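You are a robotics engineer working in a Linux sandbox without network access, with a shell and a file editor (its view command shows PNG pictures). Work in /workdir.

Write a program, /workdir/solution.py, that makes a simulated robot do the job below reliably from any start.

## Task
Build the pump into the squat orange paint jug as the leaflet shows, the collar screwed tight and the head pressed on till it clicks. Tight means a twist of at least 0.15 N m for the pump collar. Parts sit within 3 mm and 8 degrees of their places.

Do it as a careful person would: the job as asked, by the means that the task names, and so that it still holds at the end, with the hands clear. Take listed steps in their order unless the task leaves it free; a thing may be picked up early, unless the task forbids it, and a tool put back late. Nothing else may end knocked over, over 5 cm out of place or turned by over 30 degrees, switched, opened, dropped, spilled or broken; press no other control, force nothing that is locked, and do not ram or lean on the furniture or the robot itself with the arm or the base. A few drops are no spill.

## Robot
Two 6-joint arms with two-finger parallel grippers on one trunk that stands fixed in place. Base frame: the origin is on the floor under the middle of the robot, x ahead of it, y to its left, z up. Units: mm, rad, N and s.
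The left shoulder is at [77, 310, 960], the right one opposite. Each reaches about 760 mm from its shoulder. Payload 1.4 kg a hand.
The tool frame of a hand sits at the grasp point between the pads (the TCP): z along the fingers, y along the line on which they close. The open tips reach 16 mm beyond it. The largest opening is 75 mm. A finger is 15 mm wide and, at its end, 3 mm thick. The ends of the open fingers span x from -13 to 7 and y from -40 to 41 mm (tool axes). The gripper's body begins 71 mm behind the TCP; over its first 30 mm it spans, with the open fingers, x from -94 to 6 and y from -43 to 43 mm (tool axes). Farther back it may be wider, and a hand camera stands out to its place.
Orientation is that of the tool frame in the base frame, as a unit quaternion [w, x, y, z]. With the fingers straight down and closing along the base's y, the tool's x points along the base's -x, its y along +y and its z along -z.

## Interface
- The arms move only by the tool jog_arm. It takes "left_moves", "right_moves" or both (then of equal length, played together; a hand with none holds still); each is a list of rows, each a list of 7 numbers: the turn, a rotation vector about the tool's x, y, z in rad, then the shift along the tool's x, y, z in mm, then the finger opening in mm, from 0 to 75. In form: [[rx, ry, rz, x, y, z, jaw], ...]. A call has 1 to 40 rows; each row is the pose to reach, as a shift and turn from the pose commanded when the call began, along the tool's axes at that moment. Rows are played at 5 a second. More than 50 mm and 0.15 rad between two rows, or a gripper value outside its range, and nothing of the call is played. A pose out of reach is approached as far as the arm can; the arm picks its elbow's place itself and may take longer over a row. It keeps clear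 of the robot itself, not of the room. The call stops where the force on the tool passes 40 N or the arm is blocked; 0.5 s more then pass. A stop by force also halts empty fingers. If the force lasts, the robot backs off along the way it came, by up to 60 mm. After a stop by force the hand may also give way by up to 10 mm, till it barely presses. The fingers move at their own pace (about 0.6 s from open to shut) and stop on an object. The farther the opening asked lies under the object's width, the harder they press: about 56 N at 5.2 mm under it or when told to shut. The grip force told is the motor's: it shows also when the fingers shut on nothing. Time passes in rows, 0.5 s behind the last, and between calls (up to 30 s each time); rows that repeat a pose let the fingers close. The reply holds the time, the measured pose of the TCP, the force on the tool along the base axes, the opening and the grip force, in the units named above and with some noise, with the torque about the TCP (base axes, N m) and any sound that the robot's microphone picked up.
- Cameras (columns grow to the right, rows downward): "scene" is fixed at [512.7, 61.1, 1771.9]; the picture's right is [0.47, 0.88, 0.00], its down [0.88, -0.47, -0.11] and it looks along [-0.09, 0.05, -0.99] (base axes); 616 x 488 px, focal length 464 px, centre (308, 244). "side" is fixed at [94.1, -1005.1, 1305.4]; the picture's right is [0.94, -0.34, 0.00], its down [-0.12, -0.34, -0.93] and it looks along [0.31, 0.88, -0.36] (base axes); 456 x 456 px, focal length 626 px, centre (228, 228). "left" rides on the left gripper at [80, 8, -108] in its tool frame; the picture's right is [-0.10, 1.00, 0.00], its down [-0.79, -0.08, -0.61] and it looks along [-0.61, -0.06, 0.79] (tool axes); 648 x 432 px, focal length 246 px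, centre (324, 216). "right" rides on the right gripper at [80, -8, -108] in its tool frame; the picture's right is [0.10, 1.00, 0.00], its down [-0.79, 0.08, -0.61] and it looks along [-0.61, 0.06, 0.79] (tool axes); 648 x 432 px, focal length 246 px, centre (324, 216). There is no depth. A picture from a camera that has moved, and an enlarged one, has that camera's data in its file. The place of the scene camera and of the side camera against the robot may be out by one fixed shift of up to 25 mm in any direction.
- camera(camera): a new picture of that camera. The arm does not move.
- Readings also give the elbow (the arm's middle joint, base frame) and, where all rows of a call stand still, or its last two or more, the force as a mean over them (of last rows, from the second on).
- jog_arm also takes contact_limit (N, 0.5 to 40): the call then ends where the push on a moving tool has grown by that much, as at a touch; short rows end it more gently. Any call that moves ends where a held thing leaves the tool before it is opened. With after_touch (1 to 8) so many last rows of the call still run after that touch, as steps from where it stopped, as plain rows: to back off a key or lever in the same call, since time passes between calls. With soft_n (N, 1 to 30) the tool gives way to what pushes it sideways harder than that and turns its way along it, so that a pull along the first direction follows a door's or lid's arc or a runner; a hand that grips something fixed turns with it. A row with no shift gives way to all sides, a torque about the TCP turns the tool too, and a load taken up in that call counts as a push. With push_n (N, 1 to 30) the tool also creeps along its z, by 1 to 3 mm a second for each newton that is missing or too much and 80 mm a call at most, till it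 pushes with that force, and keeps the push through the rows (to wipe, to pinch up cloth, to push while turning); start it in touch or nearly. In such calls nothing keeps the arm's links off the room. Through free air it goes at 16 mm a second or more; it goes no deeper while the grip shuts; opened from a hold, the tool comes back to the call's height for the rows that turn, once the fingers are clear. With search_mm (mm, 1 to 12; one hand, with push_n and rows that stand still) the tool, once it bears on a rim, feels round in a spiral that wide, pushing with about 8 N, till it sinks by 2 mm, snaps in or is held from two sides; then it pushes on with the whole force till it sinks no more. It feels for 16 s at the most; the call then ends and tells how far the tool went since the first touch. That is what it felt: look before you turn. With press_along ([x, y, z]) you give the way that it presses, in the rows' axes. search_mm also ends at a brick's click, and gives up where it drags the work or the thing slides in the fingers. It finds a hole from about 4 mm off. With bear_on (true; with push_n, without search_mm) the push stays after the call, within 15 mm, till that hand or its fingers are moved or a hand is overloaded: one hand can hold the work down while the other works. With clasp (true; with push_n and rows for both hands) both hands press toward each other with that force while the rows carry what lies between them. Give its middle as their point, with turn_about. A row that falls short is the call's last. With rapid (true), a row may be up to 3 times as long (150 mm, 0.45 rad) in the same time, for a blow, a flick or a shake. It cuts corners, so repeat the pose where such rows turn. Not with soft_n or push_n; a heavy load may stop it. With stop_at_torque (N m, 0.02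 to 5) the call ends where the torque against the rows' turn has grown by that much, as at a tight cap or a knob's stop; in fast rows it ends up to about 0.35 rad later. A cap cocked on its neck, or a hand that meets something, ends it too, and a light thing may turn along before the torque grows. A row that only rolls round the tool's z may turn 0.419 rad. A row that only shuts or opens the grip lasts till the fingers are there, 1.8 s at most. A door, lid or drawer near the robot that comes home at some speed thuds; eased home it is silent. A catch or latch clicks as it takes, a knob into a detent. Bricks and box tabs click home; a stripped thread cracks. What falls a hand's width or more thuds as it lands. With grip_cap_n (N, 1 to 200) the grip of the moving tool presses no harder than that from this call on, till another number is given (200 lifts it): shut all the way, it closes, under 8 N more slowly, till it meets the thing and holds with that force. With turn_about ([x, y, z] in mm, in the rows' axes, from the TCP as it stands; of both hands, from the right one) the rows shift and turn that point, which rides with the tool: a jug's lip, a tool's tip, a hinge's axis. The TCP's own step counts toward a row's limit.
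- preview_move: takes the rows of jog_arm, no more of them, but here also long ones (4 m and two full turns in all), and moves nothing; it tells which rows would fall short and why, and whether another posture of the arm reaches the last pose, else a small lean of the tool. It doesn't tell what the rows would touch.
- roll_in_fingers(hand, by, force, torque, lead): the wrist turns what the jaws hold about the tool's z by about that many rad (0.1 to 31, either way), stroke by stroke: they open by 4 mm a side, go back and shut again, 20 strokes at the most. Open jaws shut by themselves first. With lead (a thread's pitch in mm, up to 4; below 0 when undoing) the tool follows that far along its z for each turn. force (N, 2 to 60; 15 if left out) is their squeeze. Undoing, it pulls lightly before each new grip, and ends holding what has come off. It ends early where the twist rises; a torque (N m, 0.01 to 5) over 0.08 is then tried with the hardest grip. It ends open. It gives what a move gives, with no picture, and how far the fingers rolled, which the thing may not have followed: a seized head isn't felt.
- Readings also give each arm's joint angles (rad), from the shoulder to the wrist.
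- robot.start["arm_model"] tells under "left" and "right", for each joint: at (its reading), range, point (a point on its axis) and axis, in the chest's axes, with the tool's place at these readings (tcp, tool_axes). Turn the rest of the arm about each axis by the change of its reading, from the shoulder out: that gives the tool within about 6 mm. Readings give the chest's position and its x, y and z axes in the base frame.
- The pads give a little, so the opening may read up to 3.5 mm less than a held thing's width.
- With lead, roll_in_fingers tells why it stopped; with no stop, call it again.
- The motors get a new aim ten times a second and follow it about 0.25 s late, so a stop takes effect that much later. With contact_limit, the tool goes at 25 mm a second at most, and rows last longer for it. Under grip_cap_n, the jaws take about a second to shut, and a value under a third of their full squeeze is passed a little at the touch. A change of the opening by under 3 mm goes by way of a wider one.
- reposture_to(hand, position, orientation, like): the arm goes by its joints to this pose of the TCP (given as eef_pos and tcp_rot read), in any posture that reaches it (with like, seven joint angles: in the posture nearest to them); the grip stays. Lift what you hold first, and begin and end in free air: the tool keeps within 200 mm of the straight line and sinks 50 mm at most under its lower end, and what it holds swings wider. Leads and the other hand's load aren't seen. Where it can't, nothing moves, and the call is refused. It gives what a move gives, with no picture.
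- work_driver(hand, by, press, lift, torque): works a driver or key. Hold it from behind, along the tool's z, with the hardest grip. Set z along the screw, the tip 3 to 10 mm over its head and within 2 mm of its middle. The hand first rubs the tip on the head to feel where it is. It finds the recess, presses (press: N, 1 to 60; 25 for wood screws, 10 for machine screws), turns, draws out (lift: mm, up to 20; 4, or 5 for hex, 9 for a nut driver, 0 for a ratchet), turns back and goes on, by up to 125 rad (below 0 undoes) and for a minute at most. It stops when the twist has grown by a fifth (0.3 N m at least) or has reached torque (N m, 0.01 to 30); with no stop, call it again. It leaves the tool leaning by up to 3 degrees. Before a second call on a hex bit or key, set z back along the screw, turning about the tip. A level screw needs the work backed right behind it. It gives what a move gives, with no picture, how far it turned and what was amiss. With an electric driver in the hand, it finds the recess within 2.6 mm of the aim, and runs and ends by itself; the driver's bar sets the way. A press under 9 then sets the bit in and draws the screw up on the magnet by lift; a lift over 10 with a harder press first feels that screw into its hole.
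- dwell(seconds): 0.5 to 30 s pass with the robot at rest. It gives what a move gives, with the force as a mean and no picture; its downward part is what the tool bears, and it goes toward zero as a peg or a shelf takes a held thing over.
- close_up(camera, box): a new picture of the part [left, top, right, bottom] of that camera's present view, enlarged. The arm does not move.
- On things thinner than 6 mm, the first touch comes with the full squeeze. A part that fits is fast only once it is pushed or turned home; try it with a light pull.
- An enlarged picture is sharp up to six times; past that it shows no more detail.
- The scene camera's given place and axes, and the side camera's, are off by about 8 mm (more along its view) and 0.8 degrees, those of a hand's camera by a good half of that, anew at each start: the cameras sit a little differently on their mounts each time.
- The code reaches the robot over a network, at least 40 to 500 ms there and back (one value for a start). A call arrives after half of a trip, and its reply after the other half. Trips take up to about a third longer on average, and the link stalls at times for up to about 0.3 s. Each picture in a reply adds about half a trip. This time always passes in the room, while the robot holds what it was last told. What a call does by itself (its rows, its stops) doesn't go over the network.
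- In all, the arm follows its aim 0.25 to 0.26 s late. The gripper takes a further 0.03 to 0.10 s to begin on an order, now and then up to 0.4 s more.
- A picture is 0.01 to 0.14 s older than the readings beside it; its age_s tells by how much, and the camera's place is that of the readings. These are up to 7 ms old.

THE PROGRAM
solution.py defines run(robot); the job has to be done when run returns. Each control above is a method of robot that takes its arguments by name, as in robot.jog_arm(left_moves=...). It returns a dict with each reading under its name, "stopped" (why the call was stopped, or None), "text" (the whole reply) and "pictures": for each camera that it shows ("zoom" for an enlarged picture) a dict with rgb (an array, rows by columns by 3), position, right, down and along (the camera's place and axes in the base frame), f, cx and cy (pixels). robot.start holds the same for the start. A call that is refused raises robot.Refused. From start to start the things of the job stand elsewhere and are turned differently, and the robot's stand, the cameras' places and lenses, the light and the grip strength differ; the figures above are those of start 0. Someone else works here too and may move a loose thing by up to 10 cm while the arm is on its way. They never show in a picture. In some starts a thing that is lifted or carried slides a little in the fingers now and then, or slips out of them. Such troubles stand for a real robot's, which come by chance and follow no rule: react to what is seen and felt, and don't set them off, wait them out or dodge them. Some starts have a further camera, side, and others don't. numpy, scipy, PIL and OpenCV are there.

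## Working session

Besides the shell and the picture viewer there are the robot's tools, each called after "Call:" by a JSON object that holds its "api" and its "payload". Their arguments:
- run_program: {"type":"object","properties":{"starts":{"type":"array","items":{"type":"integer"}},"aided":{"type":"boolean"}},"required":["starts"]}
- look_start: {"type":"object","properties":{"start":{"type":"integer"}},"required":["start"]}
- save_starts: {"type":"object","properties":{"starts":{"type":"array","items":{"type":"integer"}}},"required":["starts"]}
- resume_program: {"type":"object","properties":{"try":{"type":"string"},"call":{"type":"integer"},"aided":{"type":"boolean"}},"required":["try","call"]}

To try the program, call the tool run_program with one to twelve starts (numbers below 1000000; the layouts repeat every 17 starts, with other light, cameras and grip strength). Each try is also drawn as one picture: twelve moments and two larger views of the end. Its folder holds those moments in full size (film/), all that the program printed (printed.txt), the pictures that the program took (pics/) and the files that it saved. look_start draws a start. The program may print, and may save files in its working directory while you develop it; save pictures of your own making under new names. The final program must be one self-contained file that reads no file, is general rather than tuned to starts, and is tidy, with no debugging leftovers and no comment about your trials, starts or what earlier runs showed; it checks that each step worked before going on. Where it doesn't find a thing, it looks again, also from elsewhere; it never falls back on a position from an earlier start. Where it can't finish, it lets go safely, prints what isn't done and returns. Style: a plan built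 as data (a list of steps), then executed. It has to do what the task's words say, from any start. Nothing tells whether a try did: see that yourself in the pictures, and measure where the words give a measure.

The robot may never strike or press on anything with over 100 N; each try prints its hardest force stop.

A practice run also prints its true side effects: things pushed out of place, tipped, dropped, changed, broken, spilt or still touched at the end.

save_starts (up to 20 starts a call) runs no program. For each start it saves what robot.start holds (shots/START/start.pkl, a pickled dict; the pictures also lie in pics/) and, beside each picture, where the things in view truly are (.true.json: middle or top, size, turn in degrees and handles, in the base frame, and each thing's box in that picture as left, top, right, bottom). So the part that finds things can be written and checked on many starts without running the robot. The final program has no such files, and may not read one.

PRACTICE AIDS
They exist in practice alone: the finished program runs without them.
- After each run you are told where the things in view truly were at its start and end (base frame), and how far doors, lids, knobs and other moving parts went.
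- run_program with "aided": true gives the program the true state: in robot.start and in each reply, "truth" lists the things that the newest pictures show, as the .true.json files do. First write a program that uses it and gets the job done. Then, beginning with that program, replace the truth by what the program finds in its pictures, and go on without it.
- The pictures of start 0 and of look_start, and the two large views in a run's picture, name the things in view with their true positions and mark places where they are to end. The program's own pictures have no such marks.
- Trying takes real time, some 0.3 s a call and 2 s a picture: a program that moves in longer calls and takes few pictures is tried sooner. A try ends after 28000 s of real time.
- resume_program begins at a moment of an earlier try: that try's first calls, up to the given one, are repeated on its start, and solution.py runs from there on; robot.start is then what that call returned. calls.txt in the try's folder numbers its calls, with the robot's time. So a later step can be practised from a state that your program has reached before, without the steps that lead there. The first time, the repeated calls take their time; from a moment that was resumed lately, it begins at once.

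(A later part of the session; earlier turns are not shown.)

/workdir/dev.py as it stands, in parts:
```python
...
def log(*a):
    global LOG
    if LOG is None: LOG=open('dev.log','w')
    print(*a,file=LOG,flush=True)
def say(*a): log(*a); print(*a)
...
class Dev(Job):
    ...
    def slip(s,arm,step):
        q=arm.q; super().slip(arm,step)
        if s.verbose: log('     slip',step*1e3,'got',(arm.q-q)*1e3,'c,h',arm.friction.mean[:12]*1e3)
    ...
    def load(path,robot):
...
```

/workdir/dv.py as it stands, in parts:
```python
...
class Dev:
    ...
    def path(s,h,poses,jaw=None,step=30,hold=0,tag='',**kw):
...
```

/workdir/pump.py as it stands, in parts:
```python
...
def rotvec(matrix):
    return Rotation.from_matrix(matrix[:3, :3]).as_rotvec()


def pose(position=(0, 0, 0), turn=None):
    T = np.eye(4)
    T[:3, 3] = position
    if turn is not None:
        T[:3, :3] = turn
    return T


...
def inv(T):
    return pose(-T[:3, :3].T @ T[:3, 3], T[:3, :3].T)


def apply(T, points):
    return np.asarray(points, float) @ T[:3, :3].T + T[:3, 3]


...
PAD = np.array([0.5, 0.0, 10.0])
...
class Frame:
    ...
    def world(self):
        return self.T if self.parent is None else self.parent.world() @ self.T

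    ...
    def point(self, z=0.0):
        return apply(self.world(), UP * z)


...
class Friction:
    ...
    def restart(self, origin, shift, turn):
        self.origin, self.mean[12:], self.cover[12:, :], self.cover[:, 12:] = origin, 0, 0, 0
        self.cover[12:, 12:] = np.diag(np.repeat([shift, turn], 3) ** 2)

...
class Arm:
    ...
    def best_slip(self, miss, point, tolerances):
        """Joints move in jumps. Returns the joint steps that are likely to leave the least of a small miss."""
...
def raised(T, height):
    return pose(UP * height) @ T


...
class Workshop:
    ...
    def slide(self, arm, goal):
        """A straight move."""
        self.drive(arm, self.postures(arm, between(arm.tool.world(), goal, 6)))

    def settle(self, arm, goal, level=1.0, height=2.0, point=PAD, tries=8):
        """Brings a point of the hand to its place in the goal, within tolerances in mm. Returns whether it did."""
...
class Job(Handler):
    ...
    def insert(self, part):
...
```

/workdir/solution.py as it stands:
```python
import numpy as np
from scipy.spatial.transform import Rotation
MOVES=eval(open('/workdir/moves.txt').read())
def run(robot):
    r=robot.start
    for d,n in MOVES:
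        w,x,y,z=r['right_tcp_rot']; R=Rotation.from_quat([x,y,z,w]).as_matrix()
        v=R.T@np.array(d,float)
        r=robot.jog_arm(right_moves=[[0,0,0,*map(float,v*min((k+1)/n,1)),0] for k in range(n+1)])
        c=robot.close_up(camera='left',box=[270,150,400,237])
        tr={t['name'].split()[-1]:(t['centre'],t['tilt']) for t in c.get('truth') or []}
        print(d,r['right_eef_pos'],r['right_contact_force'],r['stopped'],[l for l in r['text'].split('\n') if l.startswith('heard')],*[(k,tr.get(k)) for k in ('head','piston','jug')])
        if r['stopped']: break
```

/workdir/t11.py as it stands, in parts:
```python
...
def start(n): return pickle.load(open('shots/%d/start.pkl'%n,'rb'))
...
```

Call:
{"api": "resume_program", "payload": {"try": "053_start5002", "call": 319, "aided": true}}

```text
start 5002: the program ran to its end; ended at 688 s after 14 calls; force stops 0; side effects: pump head is still touched; picture: runs/056_start5002/film.png
truly, at the start (base frame, mm): squat paint jug middle [595.0, -62.0, 807.0], turned -150.0 degrees; pump barrel middle [581.0, 141.0, 820.0], turned -127.0 degrees; valve ball middle [492.0, 114.0, 761.0], turned 143.0 degrees; pump spring middle [536.0, 81.0, 769.0], turned 143.0 degrees; pump piston middle [538.0, 174.0, 787.0], turned 143.0 degrees; dose ring middle [301.0, -88.0, 746.0], turned 142.0 degrees; pump collar middle [372.0, -30.0, 756.0], turned -159.0 degrees; pump head middle [405.0, -137.0, 776.0], turned -28.0 degrees; peg block middle [408.0, -131.0, 758.0], turned -118.0 degrees; drying board middle [540.0, 128.0, 787.0], turned -127.0 degrees
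truly, at the end (base frame, mm): squat paint jug middle [592.0, -60.0, 807.0], turned -162.0 degrees; pump piston middle [593.0, -60.0, 900.0], turned 116.0 degrees; dose ring middle [592.0, -60.0, 900.0], turned 73.0 degrees; pump collar middle [592.0, -60.0, 877.0], turned -22.0 degrees; pump head middle [566.0, -66.0, 982.0], turned -82.0 degrees; pump leaflet middle [738.0, -172.0, 873.0], turned -135.0 degrees; drying board middle [539.0, 128.0, 787.0], turned -127.0 degrees; peg block middle [407.0, -131.0, 758.0], turned -117.0 degrees
(0, 0, 5) [585.8, -62.0, 965.1] [-0.8, -0.4, -1.4] None [] ('head', ([565.0, -66.0, 950.0], 1)) ('piston', ([593.0, -60.0, 900.0], 0)) ('jug', ([592.0, -60.0, 807.0], 0))
(0, 0, 5) [586.7, -61.9, 971.4] [-0.5, -1.1, -1.3] None [] ('head', ([566.0, -65.0, 957.0], 1)) ('piston', ([593.0, -60.0, 900.0], 0)) ('jug', ([592.0, -60.0, 807.0], 0))
(0, 0, 5) [585.9, -62.5, 974.4] [-2.6, -1.0, -1.7] None [] ('head', ([565.0, -66.0, 959.0], 1)) ('piston', ([593.0, -60.0, 900.0], 0)) ('jug', ([592.0, -60.0, 807.0], 0))
(0, 0, 5) [586.4, -62.2, 979.8] [-0.9, -0.5, -1.6] None [] ('head', ([565.0, -66.0, 965.0], 1)) ('piston', ([593.0, -60.0, 900.0], 0)) ('jug', ([592.0, -60.0, 807.0], 0))
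(0, 0, 5) [586.3, -61.8, 985.7] [-2.9, -1.1, -1.6] None [] ('head', ([566.0, -66.0, 971.0], 1)) ('piston', ([593.0, -60.0, 900.0], 0)) ('jug', ([592.0, -60.0, 807.0], 0))
(0, 0, 5) [586.2, -62.2, 990.4] [-1.9, -1.6, -0.6] None [] ('head', ([565.0, -66.0, 976.0], 1)) ('piston', ([593.0, -60.0, 900.0], 0)) ('jug', ([592.0, -60.0, 807.0], 0))
(0, 0, 5) [586.7, -62.4, 997.5] [-2.2, -1.1, -1.5] None [] ('head', ([566.0, -66.0, 982.0], 1)) ('piston', ([593.0, -60.0, 900.0], 0)) ('jug', ([592.0, -60.0, 807.0], 0))
```

```bash
cd /workdir && echo "[((0,4,0),2)]*2+[((0,-4,0),2)]*4+[((0,4,0),2)]*2+[((3,0,0),2)]*2+[((-3,0,0),2)]*4" > moves.txt
```

```text
(no output)
```

Call:
{"api": "resume_program", "payload": {"try": "053_start5002", "call": 319, "aided": true}}

```text
start 5002: the program ran to its end; ended at 701 s after 28 calls; force stops 0; side effects: pump head is still touched; picture: runs/057_start5002/film.png
truly, at the start (base frame, mm): squat paint jug middle [595.0, -62.0, 807.0], turned -150.0 degrees; pump barrel middle [581.0, 141.0, 820.0], turned -127.0 degrees; valve ball middle [492.0, 114.0, 761.0], turned 143.0 degrees; pump spring middle [536.0, 81.0, 769.0], turned 143.0 degrees; pump piston middle [538.0, 174.0, 787.0], turned 143.0 degrees; dose ring middle [301.0, -88.0, 746.0], turned 142.0 degrees; pump collar middle [372.0, -30.0, 756.0], turned -159.0 degrees; pump head middle [405.0, -137.0, 776.0], turned -28.0 degrees; peg block middle [408.0, -131.0, 758.0], turned -118.0 degrees; drying board middle [540.0, 128.0, 787.0], turned -127.0 degrees
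truly, at the end (base frame, mm): squat paint jug middle [592.0, -60.0, 807.0], turned -162.0 degrees; pump piston middle [591.0, -60.0, 900.0], turned 116.0 degrees; dose ring middle [592.0, -60.0, 900.0], turned 73.0 degrees; pump collar middle [592.0, -60.0, 877.0], turned -22.0 degrees; pump head middle [566.0, -67.0, 949.0], turned -83.0 degrees; pump leaflet middle [738.0, -172.0, 873.0], turned -135.0 degrees; drying board middle [539.0, 128.0, 787.0], turned -127.0 degrees; peg block middle [407.0, -131.0, 758.0], turned -117.0 degrees
(0, 4, 0) [586.5, -59.4, 966.0] [-3.1, -2.2, -1.1] None [] ('head', ([566.0, -65.0, 951.0], 1)) ('piston', ([593.0, -60.0, 900.0], 0)) ('jug', ([592.0, -60.0, 807.0], 0))
(0, 4, 0) [587.3, -56.5, 969.5] [-2.5, -3.1, -1.3] None [] ('head', ([568.0, -62.0, 955.0], 1)) ('piston', ([593.0, -60.0, 900.0], 0)) ('jug', ([592.0, -60.0, 807.0], 0))
(0, -4, 0) [587.7, -57.6, 969.3] [1.4, 1.0, 0.4] None [] ('head', ([567.0, -62.0, 954.0], 1)) ('piston', ([593.0, -60.0, 900.0], 0)) ('jug', ([592.0, -60.0, 807.0], 0))
(0, -4, 0) [586.9, -60.7, 962.7] [-2.3, -0.7, -0.2] None [] ('head', ([566.0, -64.0, 948.0], 1)) ('piston', ([592.0, -60.0, 900.0], 1)) ('jug', ([592.0, -60.0, 807.0], 0))
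(0, -4, 0) [587.9, -62.4, 962.9] [5.3, 4.3, 0.6] None [] ('head', ([567.0, -65.0, 947.0], 1)) ('piston', ([593.0, -61.0, 900.0], 2)) ('jug', ([592.0, -60.0, 807.0], 0))
(0, -4, 0) [587.6, -64.6, 962.9] [3.4, 2.6, 0.7] None [] ('head', ([567.0, -67.0, 948.0], 1)) ('piston', ([593.0, -61.0, 900.0], 4)) ('jug', ([592.0, -60.0, 807.0], 0))
(0, 4, 0) [587.5, -64.2, 962.6] [-0.9, -0.9, -1.3] None [] ('head', ([567.0, -67.0, 948.0], 1)) ('piston', ([593.0, -61.0, 900.0], 4)) ('jug', ([592.0, -60.0, 807.0], 0))
(0, 4, 0) [586.6, -62.4, 964.5] [-1.3, -2.2, -0.8] None [] ('head', ([566.0, -68.0, 950.0], 1)) ('piston', ([592.0, -59.0, 900.0], 0)) ('jug', ([592.0, -60.0, 807.0], 0))
(3, 0, 0) [588.6, -62.3, 968.4] [-3.2, -1.9, -1.3] None [] ('head', ([568.0, -66.0, 954.0], 1)) ('piston', ([592.0, -59.0, 900.0], 0)) ('jug', ([592.0, -60.0, 807.0], 0))
(3, 0, 0) [592.1, -61.7, 969.3] [-3.8, -2.5, -1.2] None [] ('head', ([571.0, -65.0, 955.0], 1)) ('piston', ([592.0, -59.0, 900.0], 0)) ('jug', ([592.0, -60.0, 807.0], 0))
(-3, 0, 0) [590.9, -60.7, 968.9] [0.8, 0.8, 1.3] None [] ('head', ([571.0, -65.0, 954.0], 1)) ('piston', ([592.0, -59.0, 900.0], 0)) ('jug', ([592.0, -60.0, 807.0], 0))
(-3, 0, 0) [589.1, -60.9, 964.1] [2.6, 2.1, 1.3] None [] ('head', ([569.0, -66.0, 949.0], 1)) ('piston', ([593.0, -59.0, 900.0], 0)) ('jug', ([592.0, -60.0, 807.0], 0))
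(-3, 0, 0) [587.9, -61.8, 964.4] [3.1, 1.3, 0.9] None [] ('head', ([568.0, -67.0, 949.0], 1)) ('piston', ([592.0, -60.0, 900.0], 1)) ('jug', ([592.0, -60.0, 807.0], 0))
(-3, 0, 0) [585.4, -61.8, 964.7] [3.6, 1.6, 2.0] None [] ('head', ([566.0, -67.0, 949.0], 0)) ('piston', ([591.0, -60.0, 900.0], 2)) ('jug', ([592.0, -60.0, 807.0], 0))
```

```bash
cd /workdir && for d in runs/052_*; do echo $d; awk '/===== 9/{f=1} /===== 10/{f=0} f' $d/dev.log | awk '/left f/{g=1} g' | grep -v "^p[0-9]" | head -9 | cut -c1-170; done | head -90
```

```text
runs/052_start301581
  #341 drive r 5 asked [  1.9  -1.6 -14.2] err [ 1.1 -0.5 -0.3] F [3.3 2.9 1. ] w 31.0 q3 1.2
  #342 settle r True calls 2 from [-1.7  0.7 14.3] left [ 0.   0.5 -0.6] tol 0.6 2.0
  #346 settle r True calls 2 from [ 0.9 -1.7 -1. ] left [ 0.3  0.2 -0.3] tol 0.6 2.0
LINED head 0 pics 4 off [0.7 0.4 3.9] tilt 0.7
  #349 DIP head 199.3 -7.9 -> 194.0 moved [ 0.7  1.4 -5.3] dq [ 1.2 12.4 -3.6 -3.8 -0.8 -1.5] F [-1.6 -1.5  0.6]
  #350 bear r 21 push 9 asked [  0.    0.  -10.7] err [ 0.5 -0.3  3.7] F [-2.5 -1.4  3.3] T10 [ 0.   0.6 -0.2] w 31.0
  #352 EVENT jog_arm ['heard: snap']
  #352 bear r 21 push 14 asked [ 0.  0. -6.] err [-0.3 -0.5  2.2] F [-1.5 -0.1  0.7] T10 [ 0.   0.4 -0.2] w 31.0
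  #353 jaws r 46.6 -> 47.0 F [ 1.3 -0.6  0.2] grip 0.1
runs/052_start416435
  #328 drive r 6 asked [  0.1  -2.2 -18.3] err [-0.9  0.4  0.1] F [ 1.7  1.5 -0.1] w 31.0 q3 1.2
  #329 settle r True calls 2 from [-0.4  2.1 18.2] left [-0.4  0.1 -1.2] tol 0.6 2.0
  #333 settle r True calls 2 from [-1.5  0.2 -0.5] left [0.2 0.4 1.4] tol 0.6 2.0
LINED head 0 pics 4 off [0.8 0.3 5.2] tilt 0.3
  #336 DIP head 200.8 -9.2 -> 194.3 moved [ 1.   0.3 -6.5] dq [-0.4 14.  -3.3 -3.6 -0.4 -2.5] F [ 0.3 -1.   0.6]
  #337 bear r 21 push 9 asked [  0.   0. -11.] err [ 1.1 -0.   4.4] F [-4.  -1.   0.2] T10 [0.7 0.  0.1] w 31.0
  #339 EVENT jog_arm ['heard: snap']
  #339 bear r 21 push 14 asked [ 0.   0.  -4.7] err [-0.3  0.   0.5] F [-1.1 -0.2  0.7] T10 [ 0.1  0.2 -0.2] w 31.0
  #340 jaws r 46.6 -> 46.9 F [-1.1  0.1 -0.2] grip 0.0
runs/052_start49311
  #332 drive r 6 asked [  3.3  -6.5 -16.1] err [ 0.8 -0.2  1.7] F [2.7 2.4 0.3] w 31.1 q3 1.2
  #336 settle r True calls 5 from [-3.4  6.7 16.1] left [-0.2  0.3  1.6] tol 0.6 2.0
  #340 settle r True calls 2 from [ 0.4 -1.4  1.1] left [0.4 0.  1.3] tol 0.6 2.0
  #343 settle r True calls 1 from [ 0.9 -0.7  1.4] left [-0.3 -0.1  0.6] tol 0.6 2.0
LINED head 0 pics 6 off [-0.   0.3  4.6] tilt 0.9
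  #346 DIP head 199.9 -8.6 -> 193.5 moved [-1.  -0.1 -6.4] dq [ 0.7  8.   7.2 -4.5 -1.  -2.4] F [-0.8 -0.8  0.4]
  #347 bear r 21 push 9 asked [  0.    0.  -10.2] err [ 1.5 -0.2  5. ] F [-1.1 -1.8  0. ] T10 [ 0.1 -0.5 -0.1] w 31.1
  #349 EVENT jog_arm ['heard: snap']
  #349 bear r 21 push 14 asked [ 0.   0.  -5.2] err [-0.2 -0.7 -0.2] F [-3.2 -3.2 -0.8] T10 [ 0.1 -0.9  0. ] w 31.1
runs/052_start607522
  #328 drive r 6 asked [  1.1  -4.1 -15.3] err [ 0.1  0.8 -2.2] F [3.3 2.9 1.5] w 31.3 q3 1.1
  #331 settle r True calls 4 from [-0.7  4.2 15.4] left [-0.3  0.4 -1.3] tol 0.6 2.0
LINED head 0 pics 2 off [-0.4 -0.4  2.6] tilt 0.9
  #334 DIP head 197.8 -6.6 -> 193.3 moved [ 0.5  0.3 -4.5] dq [ 0.6 11.9 -4.1  0.4  2.5  2.1] F [-2.6 -1.8  0. ]
  #335 bear r 21 push 9 asked [  0.   0. -10.] err [1.1 0.5 4.3] F [0.8 1.1 2.6] T10 [0.1 0.8 0.5] w 31.3
  #337 EVENT jog_arm ['heard: snap']
  #337 bear r 21 push 14 asked [ 0.   0.  -4.9] err [-0.  -0.5  0.4] F [-0.1  2.   1.8] T10 [0.  0.6 0.1] w 31.3
  #338 jaws r 46.6 -> 47.0 F [2.4 1.1 1.7] grip 0.0
  #339 drive r 9 asked [-0.  -0.  34.9] err [ 0.1  0.7 -1.8] F [-1.7 -1.4 -1.7] w 47.0 q3 1.0
runs/052_start710974
  #345 drive r 5 asked [ -0.4  -1.  -12.7] err [ 0.5 -0.7  1.8] F [2.3 1.6 0.7] w 31.0 q3 1.2
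  #347 settle r True calls 3 from [ 0.3  1.1 12.7] left [-0.4  0.1  0.2] tol 0.6 2.0
LINED head 0 pics 2 off [ 0.  -0.5  4.9] tilt 0.6
  #350 DIP head 200.4 -8.9 -> 194.5 moved [-0.3 -0.4 -5.8] dq [-0.3  5.8  9.8 -9.6 -0.5 -2.9] F [-1.3 -0.7  0.5]
  #351 bear r 21 push 9 asked [  0.    0.  -11.2] err [1.3 0.8 4.5] F [1.5 0.9 2. ] T10 [-0.3  0.5  0.1] w 31.0
  #353 EVENT jog_arm ['heard: snap']
  #353 bear r 21 push 14 asked [ 0.   0.  -5.5] err [0.  0.  1.1] F [-2.8 -1.6 -0.4] T10 [-0.1  0.1  0.1] w 31.0
  #354 jaws r 46.6 -> 47.0 F [-1.4 -0.5 -0.8] grip 0.1
  #355 drive r 9 asked [-0.  -0.  34.9] err [-0.5  0.3 -1.2] F [ 0.2 -0.3 -1.5] w 47.0 q3 1.1
runs/052_start743436
  #320 drive r 5 asked [  1.3  -2.6 -14.6] err [-0.8  0.6  1.8] F [3.8 1.7 1.3] w 31.0 q3 1.3
  #322 settle r True calls 3 from [-1.3  2.2 14.6] left [-0.  -0.5 -0.8] tol 0.6 2.0
  #326 settle r True calls 2 from [-1.1 -0.2 -1.1] left [-0.2 -0.1 -0.7] tol 0.6 2.0
LINED head 0 pics 4 off [ 0.2 -0.3  3.4] tilt 0.1
  #329 DIP head 198.7 -7.4 -> 193.3 moved [ 0.1 -0.1 -5.4] dq [-0.4  8.7  3.5 -5.2 -1.  -2.6] F [-1.8 -2.3 -0.5]
  #330 bear r 21 push 9 asked [  0.   0. -10.] err [0.2 0.7 3.9] F [-0.2 -0.4  2.8] T10 [0.2 0.6 0. ] w 31.0
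  #332 EVENT jog_arm ['heard: snap']
  #332 bear r 21 push 14 asked [ 0.   0.  -4.4] err [ 0.4 -0.5  0.2] F [0.  0.5 1.7] T10 [0.2 0.6 0.1] w 31.0
  #333 jaws r 46.6 -> 47.0 F [2.2 0.8 1.1] grip 0.0
runs/052_start786239
  #325 drive r 6 asked [  0.8   3.2 -18.9] err [1.4 0.7 1. ] F [-0.6 -0.4  0.6] w 30.8 q3 1.4
  #327 settle r True calls 3 from [-1.2 -2.6 18.9] left [-0.5  0.3 -1. ] tol 0.7 2.0
  #334 settle r True calls 5 from [-0.8  0.4 -1.1] left [-0.2 -0.4  1.3] tol 0.7 2.0
  #337 settle r True calls 1 from [-0.9  1.4  0.9] left [-0.5  0.3  0.2] tol 0.7 2.0
  #338 DIP head 40.5 -12.0 -> 33.5 moved [-3.3  0.5 -7. ] dq [ 1.1 11.5  3.8 -1.7 -3.  -1.9] F [-2.5 -0.1  2.4]
  #339 bear r 5 push 0 asked [  3.8  -1.2 -11.3] err [-1.5 -0.   1.5] F [-2.8 -0.1  1.5] T10 [-0.2  0.3 -0.6] w 30.8
  #340 bear r 2 push 0 asked [0. 0. 0.] err [-0.3  0.4  0.2] F [-0.1  0.5  0. ] T10 [ 0.  -0.4 -0.3] w 30.8
  #341 jaws r 46.6 -> 46.8 F [-0.3 -0.6 -1.1] grip 0.0
  #342 drive r 9 asked [-0.  -0.  34.9] err [-1.  -0.1 -1.8] F [-0.3  0.  -1.3] w 46.8 q3 1.4
runs/052_start841321
  #318 drive r 6 asked [  2.5  -5.6 -17.2] err [ 0.2  0.8 -1.5] F [-1.2 -0.4 -0.6] w 31.2 q3 1.1
  #325 settle r True calls 8 from [-2.1  5.6 17.3] left [ 0.1 -0.5  1.3] tol 0.6 2.0
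LINED head 0 pics 2 off [-0.3 -0.3  5.5] tilt 0.5
  #328 DIP head 200.9 -9.5 -> 193.6 moved [ 0.2  0.2 -7.2] dq [  0.1  20.3 -10.2   7.1   0.6   2.2] F [-0.2  0.4  0.9]
  #329 bear r 21 push 9 asked [  0.    0.  -10.3] err [0.7 0.2 4.6] F [0.2 0.5 1.4] T10 [-0.1  0.4 -0.1] w 31.2
  #331 EVENT jog_arm ['heard: snap']
  #331 bear r 21 push 14 asked [ 0.   0.  -5.2] err [0.  0.4 0.9] F [-3.1 -2.4 -1.1] T10 [ 0.2 -0.7 -0.4] w 31.2
  #332 jaws r 46.6 -> 47.0 F [-1.8 -0.9 -0.8] grip 0.1
  #333 drive r 9 asked [-0.  -0.  34.9] err [ 0.7 -0.3 -1.4] F [-3.9 -1.8 -2.4] w 47.0 q3 1.0
runs/052_start843423
  #317 drive r 5 asked [  0.7   0.6 -14.4] err [ 0.6 -1.   1.6] F [1.3 0.2 1.1] w 30.9 q3 1.2
  #322 settle r True calls 6 from [-0.9 -0.5 14.4] left [ 0.3 -0.3  0. ] tol 0.6 2.0
LINED head 0 pics 2 off [ 0.3 -0.3  4.3] tilt 0.7
  #325 DIP head 199.7 -8.3 -> 192.8 moved [ 0.3 -0.3 -6.9] dq [-0.5 13.2 -0.7 -1.7  0.5 -0.3] F [-2.8 -1.7  0.2]
  #326 bear r 21 push 9 asked [ 0.   0.  -9.5] err [ 2.7 -0.5  3.6] F [-1.6 -0.5  3.5] T10 [-0.8  0.6 -0.4] w 30.9
  #328 EVENT jog_arm ['heard: snap']
  #328 bear r 21 push 14 asked [ 0.   0.  -4.6] err [-0.5 -0.   1.3] F [0.9 0.8 2.1] T10 [-0.8  0.7 -0.3] w 30.9
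  #329 jaws r 46.6 -> 47.0 F [1.4 2.2 0.6] grip 0.0
  #330 drive r 9 asked [-0.  -0.  34.9] err [ 1.   0.8 -0. ] F [ 0.5 -0.7 -1.3] w 47.0 q3 1.2
```

```bash
cd /workdir && cat > probe.py <<'EOF'
import sys; sys.path.insert(0,'/workdir')
from dev import *
class W:
    def __init__(s,r):
        s.r=r; s.Refused=r.Refused
        st=pickle.load(open('/workdir/shots/4/start.pkl','rb'))
        pics={c:r.camera(camera=c)['pictures'][c] for c in ('left','right','scene')}
        s.start={**st,**r.start,'pictures':pics}
    def __getattr__(s,k): return getattr(s.r,k)
def run(robot):
    seed,N=eval(open('/workdir/moves.txt').read())
    J=Dev(W(robot)); a=J.arms[1]; a.jaw=0.0; J.verbose=False
    T0=a.tool.world()
    a.friction.restart(a.read.point(),8,0.02)
    for z in (25,10,30,8,20,5): J.slide(a,raised(T0,z))
    rng=np.random.default_rng(seed); tol=np.array([.56,.56,2,.02,.02,.03])
    for k in range(N):
        goal=pose([*rng.normal(0,.8,2),(5,-1)[k%2]])@T0
        now=a.tool.world(); miss=np.r_[apply(goal,PAD)-apply(now,PAD),rotvec(goal@inv(now))]
        st=a.best_slip(miss,PAD,tol)
        try: J.slip(a,st)
        except Trouble as e:
            say('BOOM',k,apply(now,PAD)-apply(T0,PAD),st*1e3,e); break
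        log(k,apply(a.tool.world(),PAD)-apply(T0,PAD),st*1e3,a.force)
        if J.heard: say(k,J.heard); break
    J.robot.close_up(camera='left',box=[270,150,400,237])
EOF
cp probe.py solution.py; echo "(1,160)" > moves.txt
```

```text
(no output)
```

Call:
{"api": "resume_program", "payload": {"try": "053_start5002", "call": 319, "aided": true}}

```text
start 5002: the program ran to its end; ended at 857 s after 112 calls; force stops 0; side effects: pump head is still touched; picture: runs/058_start5002/film.png
truly, at the start (base frame, mm): squat paint jug middle [595.0, -62.0, 807.0], turned -150.0 degrees; pump barrel middle [581.0, 141.0, 820.0], turned -127.0 degrees; valve ball middle [492.0, 114.0, 761.0], turned 143.0 degrees; pump spring middle [536.0, 81.0, 769.0], turned 143.0 degrees; pump piston middle [538.0, 174.0, 787.0], turned 143.0 degrees; dose ring middle [301.0, -88.0, 746.0], turned 142.0 degrees; pump collar middle [372.0, -30.0, 756.0], turned -159.0 degrees; pump head middle [405.0, -137.0, 776.0], turned -28.0 degrees; peg block middle [408.0, -131.0, 758.0], turned -118.0 degrees; drying board middle [540.0, 128.0, 787.0], turned -127.0 degrees
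truly, at the end (base frame, mm): squat paint jug middle [598.0, -131.0, 791.0], turned 123.0 degrees; pump piston middle [676.0, -81.0, 789.0], turned 123.0 degrees; dose ring middle [665.0, -88.0, 789.0], turned 124.0 degrees; pump collar middle [660.0, -91.0, 789.0], turned -58.0 degrees; pump head middle [563.0, -59.0, 978.0], turned -92.0 degrees; pump leaflet middle [744.0, -176.0, 873.0], turned -134.0 degrees; drying board middle [539.0, 128.0, 787.0], turned -127.0 degrees; peg block middle [407.0, -131.0, 758.0], turned -117.0 degrees
101 heard: thud, thud
```

```bash
cd /workdir && sed -n '1,30p;150,170p' runs/058_start5002/dev.log | cut -c1-140
```

```text
  #1 drive r 7 asked [-0. -0. 25.] err [-0.7 -0.6  1.5] F [-1.4  0.  -0.9] w 30.7 q3 1.1
  #2 drive r 6 asked [  0.7   0.6 -16.5] err [1.6 1.6 1.4] F [0.7 0.  0.8] w 30.7 q3 1.1
  #3 drive r 6 asked [-1.6 -1.6 18.6] err [ 0.4 -2.1  3. ] F [ 0.7 -0.5 -1.8] w 30.7 q3 1.0
  #4 drive r 7 asked [ -0.4   2.1 -25. ] err [ 1.9 -0.1  6. ] F [4.4 2.5 0.4] w 30.7 q3 1.1
  #5 drive r 4 asked [-1.9  0.1  6. ] err [ 0.5 -0.1  2.7] F [-3.1 -1.8 -0.2] w 30.7 q3 1.1
  #6 drive r 6 asked [ -0.5   0.1 -17.7] err [ 1.  -0.2  5. ] F [0.6 1.3 0.1] w 30.7 q3 1.1
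0 [1.5 0.7 8.6] [  0.    7.8   0.    0.   -9.2 -14.9] [-2.3 -1.5 -0.1]
1 [-0.3 -0.9  0. ] [ 0.  10.3 10.8  0.  10.1 22.6] [-1.6 -0.6 -0.3]
2 [1.8 1.  5.5] [  0.   -7.3   0.   -8.   -5.3 -10.4] [-1.6 -1.  -1.1]
3 [0.2 0.7 2.1] [ 0.   0.  13.2  0.  -4.6  0. ] [ 2.5  1.9 -0.1]
4 [0.  0.5 6.9] [  0.   -7.    0.    0.    0.  -10.2] [ 1.2 -0.2 -1.5]
5 [1.  0.5 3.5] [ 0.  13.8  0.   0.   0.   0. ] [-0.6  1.   0.7]
6 [-0.8 -1.   4.8] [ 0.  -8.4  8.4  0.   0.   0. ] [2.9 3.  0.2]
7 [0.5 0.2 0.5] [ 6.8 17.3 -7.3  0.  19.4  5.7] [-4.  -2.4 -1.1]
8 [ 1.1 -1.3  2.9] [  0.   -8.    0.    0.    0.  -10.4] [ 0.6  0.4 -0.2]
9 [ 0.6 -1.   0.8] [  0.    0.    8.    0.  -10.6   5.1] [ 0.8  0.6 -0.4]
10 [ 1.1 -0.2  6.5] [  0.   -8.3   0.    0.   -7.8 -11.4] [ 2.4  0.9 -1.1]
11 [ 1.   1.8 -1.6] [ 0.  12.7  0.   0.  -3.9  6.4] [-4.1 -1.3 -0.7]
12 [-2.5 -1.3  5.8] [  0.  -24.9  19.7   0.    6.1  -7.3] [4.2 3.  0.9]
13 [ 0.8  0.8 -1.1] [  0.   21.3 -12.6   0.    3.9   5.3] [-4.  -2.9 -1.6]
14 [1.3 0.  5.1] [ 5.9 -8.7  0.   0.  21.8 -4.8] [2.2 1.1 0.1]
15 [ 2.  -0.3  1.6] [ 0.  11.6  0.   0.   7.2  5.8] [-0.1 -0.1  0.6]
16 [-0.7  1.6  3.5] [  0.  -14.1   9.2   0.  -19.9  -9.2] [ 3.9  2.9 -0.3]
17 [0.9 0.3 0.3] [ 0.  12.1 -5.   0.  11.2  7.5] [-2.7 -2.2 -0.9]
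18 [ 0.2 -1.6  5.3] [  0.  -13.6   8.4   0.    3.6  -4.1] [3.  2.2 0.4]
19 [ 0.1  1.  -0.8] [ 0.  10.6  0.   0.  -7.3  8.9] [-2.9 -2.4 -0.4]
20 [-0.6  0.   4.2] [  0.  -14.6   6.7   0.    3.5  -7.6] [2.9 1.9 0.3]
21 [ 0.3 -0.   0.1] [ 0.  10.   0.   0.   7.3  8.3] [-2.   0.   0.6]
22 [0.5 0.9 5.3] [  0.   -9.    0.    0.   -5.2 -17. ] [2.7 0.6 0.1]
23 [-0.1 -0.3  0.1] [0.  8.6 5.  0.  6.2 5. ] [-3.  -3.  -0.5]
```

```bash
cd /workdir && tail -22 runs/058_start5002/dev.log | cut -c1-140
```

```text
82 [-0.  -0.   2.6] [  0.    0.  -23.7  24.3   0.    0. ] [-1.8 -2.4 -1.7]
83 [ 2.   0.3 -0.5] [ 0.  12.8 -8.4  0.   4.1  0. ] [-3.6 -2.8 -1. ]
84 [-0.3  0.1  5.4] [  0.    0.  -31.8  48.6  -5.    4. ] [-2.9 -0.7 -1.8]
85 [ 0.1 -0.2  0.1] [ 0.  11.4  0.   0.   3.5 10.5] [-1.9  0.1  1.7]
86 [-0.1  0.1  3.5] [ 0.  -9.2  0.   0.  -4.4 -9.9] [ 2.   1.  -0.9]
87 [-0.9  0.8 -0.7] [ 0.   0.  13.8 -9.3 -7.5 -3.5] [2.1 1.7 1.6]
88 [-1.6 -1.8  5.1] [ 0.  -9.3  0.   0.   9.5 -4.1] [-4.  -4.1 -3.2]
89 [-0.3  0.6  0. ] [  0.   13.7   0.  -14.9  -7.9   0. ] [-2.8 -1.9  1.4]
90 [-0.4 -0.5  5.6] [ 0.  -8.2  0.   0.   6.5 10.1] [ 2.6  1.  -0.8]
91 [-1.   2.  -1.9] [  0.   10.1   0.    0.  -14.8   4.3] [-2.9 -1.4  1. ]
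92 [-0.8 -0.1  4. ] [  0.   -7.   -6.1   0.   18.4 -11.9] [5.1 2.7 0. ]
93 [ 1.   1.1 -1.9] [0.  8.5 0.  0.  0.  4.5] [-3.6 -2.6  0.6]
94 [-1.5  0.6  3.7] [  0.  -21.3  12.1   0.   -4.   -8.5] [3.4 2.7 1.1]
95 [-1.4 -0.1 -0.1] [  0.    0.   22.7 -30.7   0.   -7.3] [1.3 1.8 1.6]
96 [-0.7 -3.3  1.8] [ 0.   0.  -9.2  0.  18.4  0. ] [-0.8 -0.5 -0.6]
97 [ 0.8 -1.5  0.6] [  0.    0.   12.4 -19.2  -8.6   0. ] [3.  2.1 1.1]
98 [0.2 0.1 4.1] [ 0.  -8.7  0.   0.  -8.4  3.5] [ 2.9  1.3 -1.2]
99 [ 0.6 -0.7  0.5] [ 0.   9.4  0.   0.   5.4 -3.5] [-0.7 -0.5  1.1]
100 [1.5 0.5 1. ] [  0.    0.   -9.3   0.  -11.7 -13.2] [-0.8 -1.2 -0.9]
  #108 EVENT jog_arm ['heard: thud, thud']
101 [ 1.7  1.3 14.5] [ 0.   0.   0.  14.8  0.  26.1] [-1.6 -1.4  0.2]
101 heard: thud, thud
```

```bash
cd /workdir && python3 - <<'EOF'
s=open('probe.py').read()
i=s.index("    for k in range(N):"); j=s.index("    J.robot.close_up")
s=s[:i]+'''    for k in range(N):
        goal=pose([*rng.normal(0,1.0,2),9])@T0
        try:
            J.settle(a,goal,1.5,2.0,tries=2)
            p=apply(a.tool.world(),PAD)-apply(T0,PAD)
            Job.dip(J,a,p[2]+3); q=apply(a.tool.world(),PAD)-apply(T0,PAD); F=a.force
            log('CYC',k,p,q,F)
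            if J.heard: say(k,'down',J.heard); break
            Job.dip(J,a,-9)
        except Trouble as e:
            say('BOOM',k,e); break
        if J.heard: say(k,'up',J.heard); break
'''+s[j:]
open('probe2.py','w').write(s)
EOF
cp probe2.py solution.py; echo "(2,110)" > moves.txt
```

```text
(no output)
```

Call:
{"api": "resume_program", "payload": {"try": "053_start5002", "call": 319, "aided": true}}

```text
start 5002: the program ran to its end; ended at 1371 s after 334 calls; force stops 0; side effects: pump head is still touched; picture: runs/059_start5002/film.png
truly, at the start (base frame, mm): squat paint jug middle [595.0, -62.0, 807.0], turned -150.0 degrees; pump barrel middle [581.0, 141.0, 820.0], turned -127.0 degrees; valve ball middle [492.0, 114.0, 761.0], turned 143.0 degrees; pump spring middle [536.0, 81.0, 769.0], turned 143.0 degrees; pump piston middle [538.0, 174.0, 787.0], turned 143.0 degrees; dose ring middle [301.0, -88.0, 746.0], turned 142.0 degrees; pump collar middle [372.0, -30.0, 756.0], turned -159.0 degrees; pump head middle [405.0, -137.0, 776.0], turned -28.0 degrees; peg block middle [408.0, -131.0, 758.0], turned -118.0 degrees; drying board middle [540.0, 128.0, 787.0], turned -127.0 degrees
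truly, at the end (base frame, mm): squat paint jug middle [592.0, -60.0, 807.0], turned -162.0 degrees; pump piston middle [593.0, -60.0, 900.0], turned 114.0 degrees; dose ring middle [593.0, -59.0, 900.0], turned 71.0 degrees; pump collar middle [592.0, -60.0, 877.0], turned -21.0 degrees; pump head middle [566.0, -64.0, 955.0], turned -87.0 degrees; pump leaflet middle [738.0, -172.0, 873.0], turned -135.0 degrees; drying board middle [539.0, 128.0, 787.0], turned -127.0 degrees; peg block middle [407.0, -131.0, 758.0], turned -117.0 degrees
```

```bash
cd /workdir; grep "CYC\|EVENT" runs/059_start5002/dev.log | cut -c1-90 | tail -40
```

```text
CYC 70 [-0.8  0.2  9.2] [-0.   0.7  0.8] [0.2 0.7 1.4]
CYC 71 [-0.9  0.1  7.9] [0.2 0.9 0.6] [0.2 0.7 1.7]
CYC 72 [-0.4  0.8 10.1] [0.6 0.4 0.5] [-1.6 -1.   1. ]
CYC 73 [-0.4  1.4  9. ] [-0.3  0.9  0.4] [-3.3 -1.9 -0.8]
CYC 74 [0.1 0.8 9.5] [1.  1.1 0.5] [-1.2 -0.8  0.7]
CYC 75 [-2.2  1.2  9.1] [-1.4  1.1  0.7] [-0.4 -0.4  0.8]
CYC 76 [-0.9  0.3  8.9] [-0.5  0.6  0.4] [-0.4 -0.5  1.5]
CYC 77 [-0.   0.4  9.5] [ 0.6  0.5 -0.7] [-3.4 -2.2 -0.5]
CYC 78 [0.4 0.2 7.5] [ 0.6  0.4 -1.2] [-2.2 -1.7  0. ]
CYC 79 [0.7 0.4 6.2] [1.6 1.1 0.6] [-0.6 -0.9  1. ]
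CYC 80 [-1.  -0.7 11.1] [ 0.  -0.   0.4] [-1.7 -1.   0.6]
CYC 81 [ 0.7 -2.9 10.1] [ 0.9 -1.5  0.6] [-3.1 -2.8 -0.2]
CYC 82 [ 1.5 -1.1  7.9] [2.3 0.3 0.3] [-2.6 -1.1  0.2]
CYC 83 [0.6 1.5 8.8] [1.6 1.8 0.6] [-0.8 -1.6  1.2]
CYC 84 [ 2.  -0.4 10.3] [2.9 0.2 0.7] [-0.6  0.6  0.2]
CYC 85 [-0.7  1.   9.9] [0.6 1.6 1. ] [-0.7 -0.9 -0.3]
CYC 86 [ 0.8 -0.1  7.9] [1.1 0.8 0.5] [-3.3 -2.2 -1.4]
CYC 87 [ 1.3  1.7 10.9] [1.8 2.2 0.5] [-3.6 -2.8 -1. ]
CYC 88 [-1.2  1.1  9.8] [0.1 1.3 0.5] [-1.9 -0.3  0.1]
CYC 89 [-1.2  1.4  9.4] [0.3 1.1 0.4] [-3.5 -2.6 -0.2]
CYC 90 [ 2.  -0.9  8. ] [2.4 0.1 2.2] [-1.1 -1.2  0.9]
CYC 91 [-1.  -0.5  9.3] [-0.7  0.3  0.6] [-1.1 -0.2 -0.2]
CYC 92 [-0.7  0.   6.1] [-0.5 -0.2  0.6] [-2.8 -1.   0.2]
CYC 93 [ 0.8 -0.  10.4] [ 1.1 -0.4  0.4] [-0.8 -0.2  0.5]
CYC 94 [ 0.2 -1.   9.6] [0.1 0.  0.3] [-2.5 -1.1  0. ]
CYC 95 [ 0.6  0.2 10.8] [1.1 0.6 0.2] [-4.1 -2.1 -0.3]
CYC 96 [-0.2 -0.6  8.2] [0.1 0.3 0.4] [-2.6 -0.7  0.8]
CYC 97 [0.7 1.7 9.4] [ 0.1  0.8 -1.5] [-2.6 -2.7  0.3]
CYC 98 [-0.9 -0.8  7.1] [-0.7 -0.8  0.5] [-2.  -1.6 -0.5]
CYC 99 [ 0.5 -1.   9.9] [ 0.1 -0.5  0.4] [-1.3 -0.4  1.2]
CYC 100 [-0.  -1.1 10.3] [-0.3 -1.   0.4] [-2.3 -0.6 -0.1]
CYC 101 [ 0.2 -1.2 10.3] [ 0.6 -0.8  0.4] [-1.1 -1.3  0.6]
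CYC 102 [ 0.8 -0.3 10.2] [2.1 0.6 0.2] [-5.8 -3.4  0. ]
CYC 103 [-0.8 -1.3  9.4] [ 0.8 -1.4  0.4] [-2.4 -2.1 -0.3]
CYC 104 [-1.8 -0.8  8.8] [-0.5  0.2  0.2] [-3.3 -2.   0. ]
CYC 105 [-0.9 -0.2  8.9] [-0.1  0.8  0.4] [-3.1 -1.7  0.2]
CYC 106 [ 0.2  1.1 10.5] [1.7 1.  0.6] [ 0.  -1.   1.7]
CYC 107 [1.3 0.8 8.8] [1.5 0.4 0.5] [-0.8 -0.7  2. ]
CYC 108 [-1.8  0.8  8.5] [-0.9  0.6  0.3] [0.4 0.3 1.7]
CYC 109 [ 0.5 -1.4  8.4] [1.  0.1 0.4] [-1.3 -0.1  0.7]
```

```bash
cd /workdir && cp -r src src_old7 && cat ed.py && grep -n "HOVER\|hover" src/*.py dev.py dev2.py dry.py | cut -c1-170
```

```text
def sub(path,old,new):
    path='/workdir/src/'+path if '/' not in path and not path.startswith(('dev','replay')) else path
    s=open(path).read()
    assert s.count(old)==1,(path,old[:60],s.count(old))
    open(path,'w').write(s.replace(old,new))
def cut(path,start,end,new):
    path='/workdir/src/'+path if '/' not in path and not path.startswith(('dev','replay')) else path
    s=open(path).read()
    assert s.count(start)==1,(path,start,s.count(start))
    i=s.index(start); j=s.index(end,i+1)
    open(path,'w').write(s[:i]+new+s[j:])
src/g_job.py:39:HOVER = 4.0
src/g_job.py:83:        top = self.hover(part.gates[0]) + 18
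src/g_job.py:251:    def hover(self, gate):
src/g_job.py:253:        return (self.mouth(gate) - self.jug.point())[2] - gate.own + HOVER
src/g_job.py:266:            goal = pose(slant * (HOVER + 1)) @ self.over(arm, gate, self.hover(gate), spin)
src/g_job.py:305:            level = self.hover(gate) - HOVER
src/g_job.py:312:            self.lift_off(arm, gate, HOVER + 3)
src/g_job.py:328:                self.lift_off(arm, snag, HOVER + 3)
src/g_job.py:528:            self.dip(arm, self.height_in_jug(head) - self.hover(part.gates[0]) + HOVER + 4)
```

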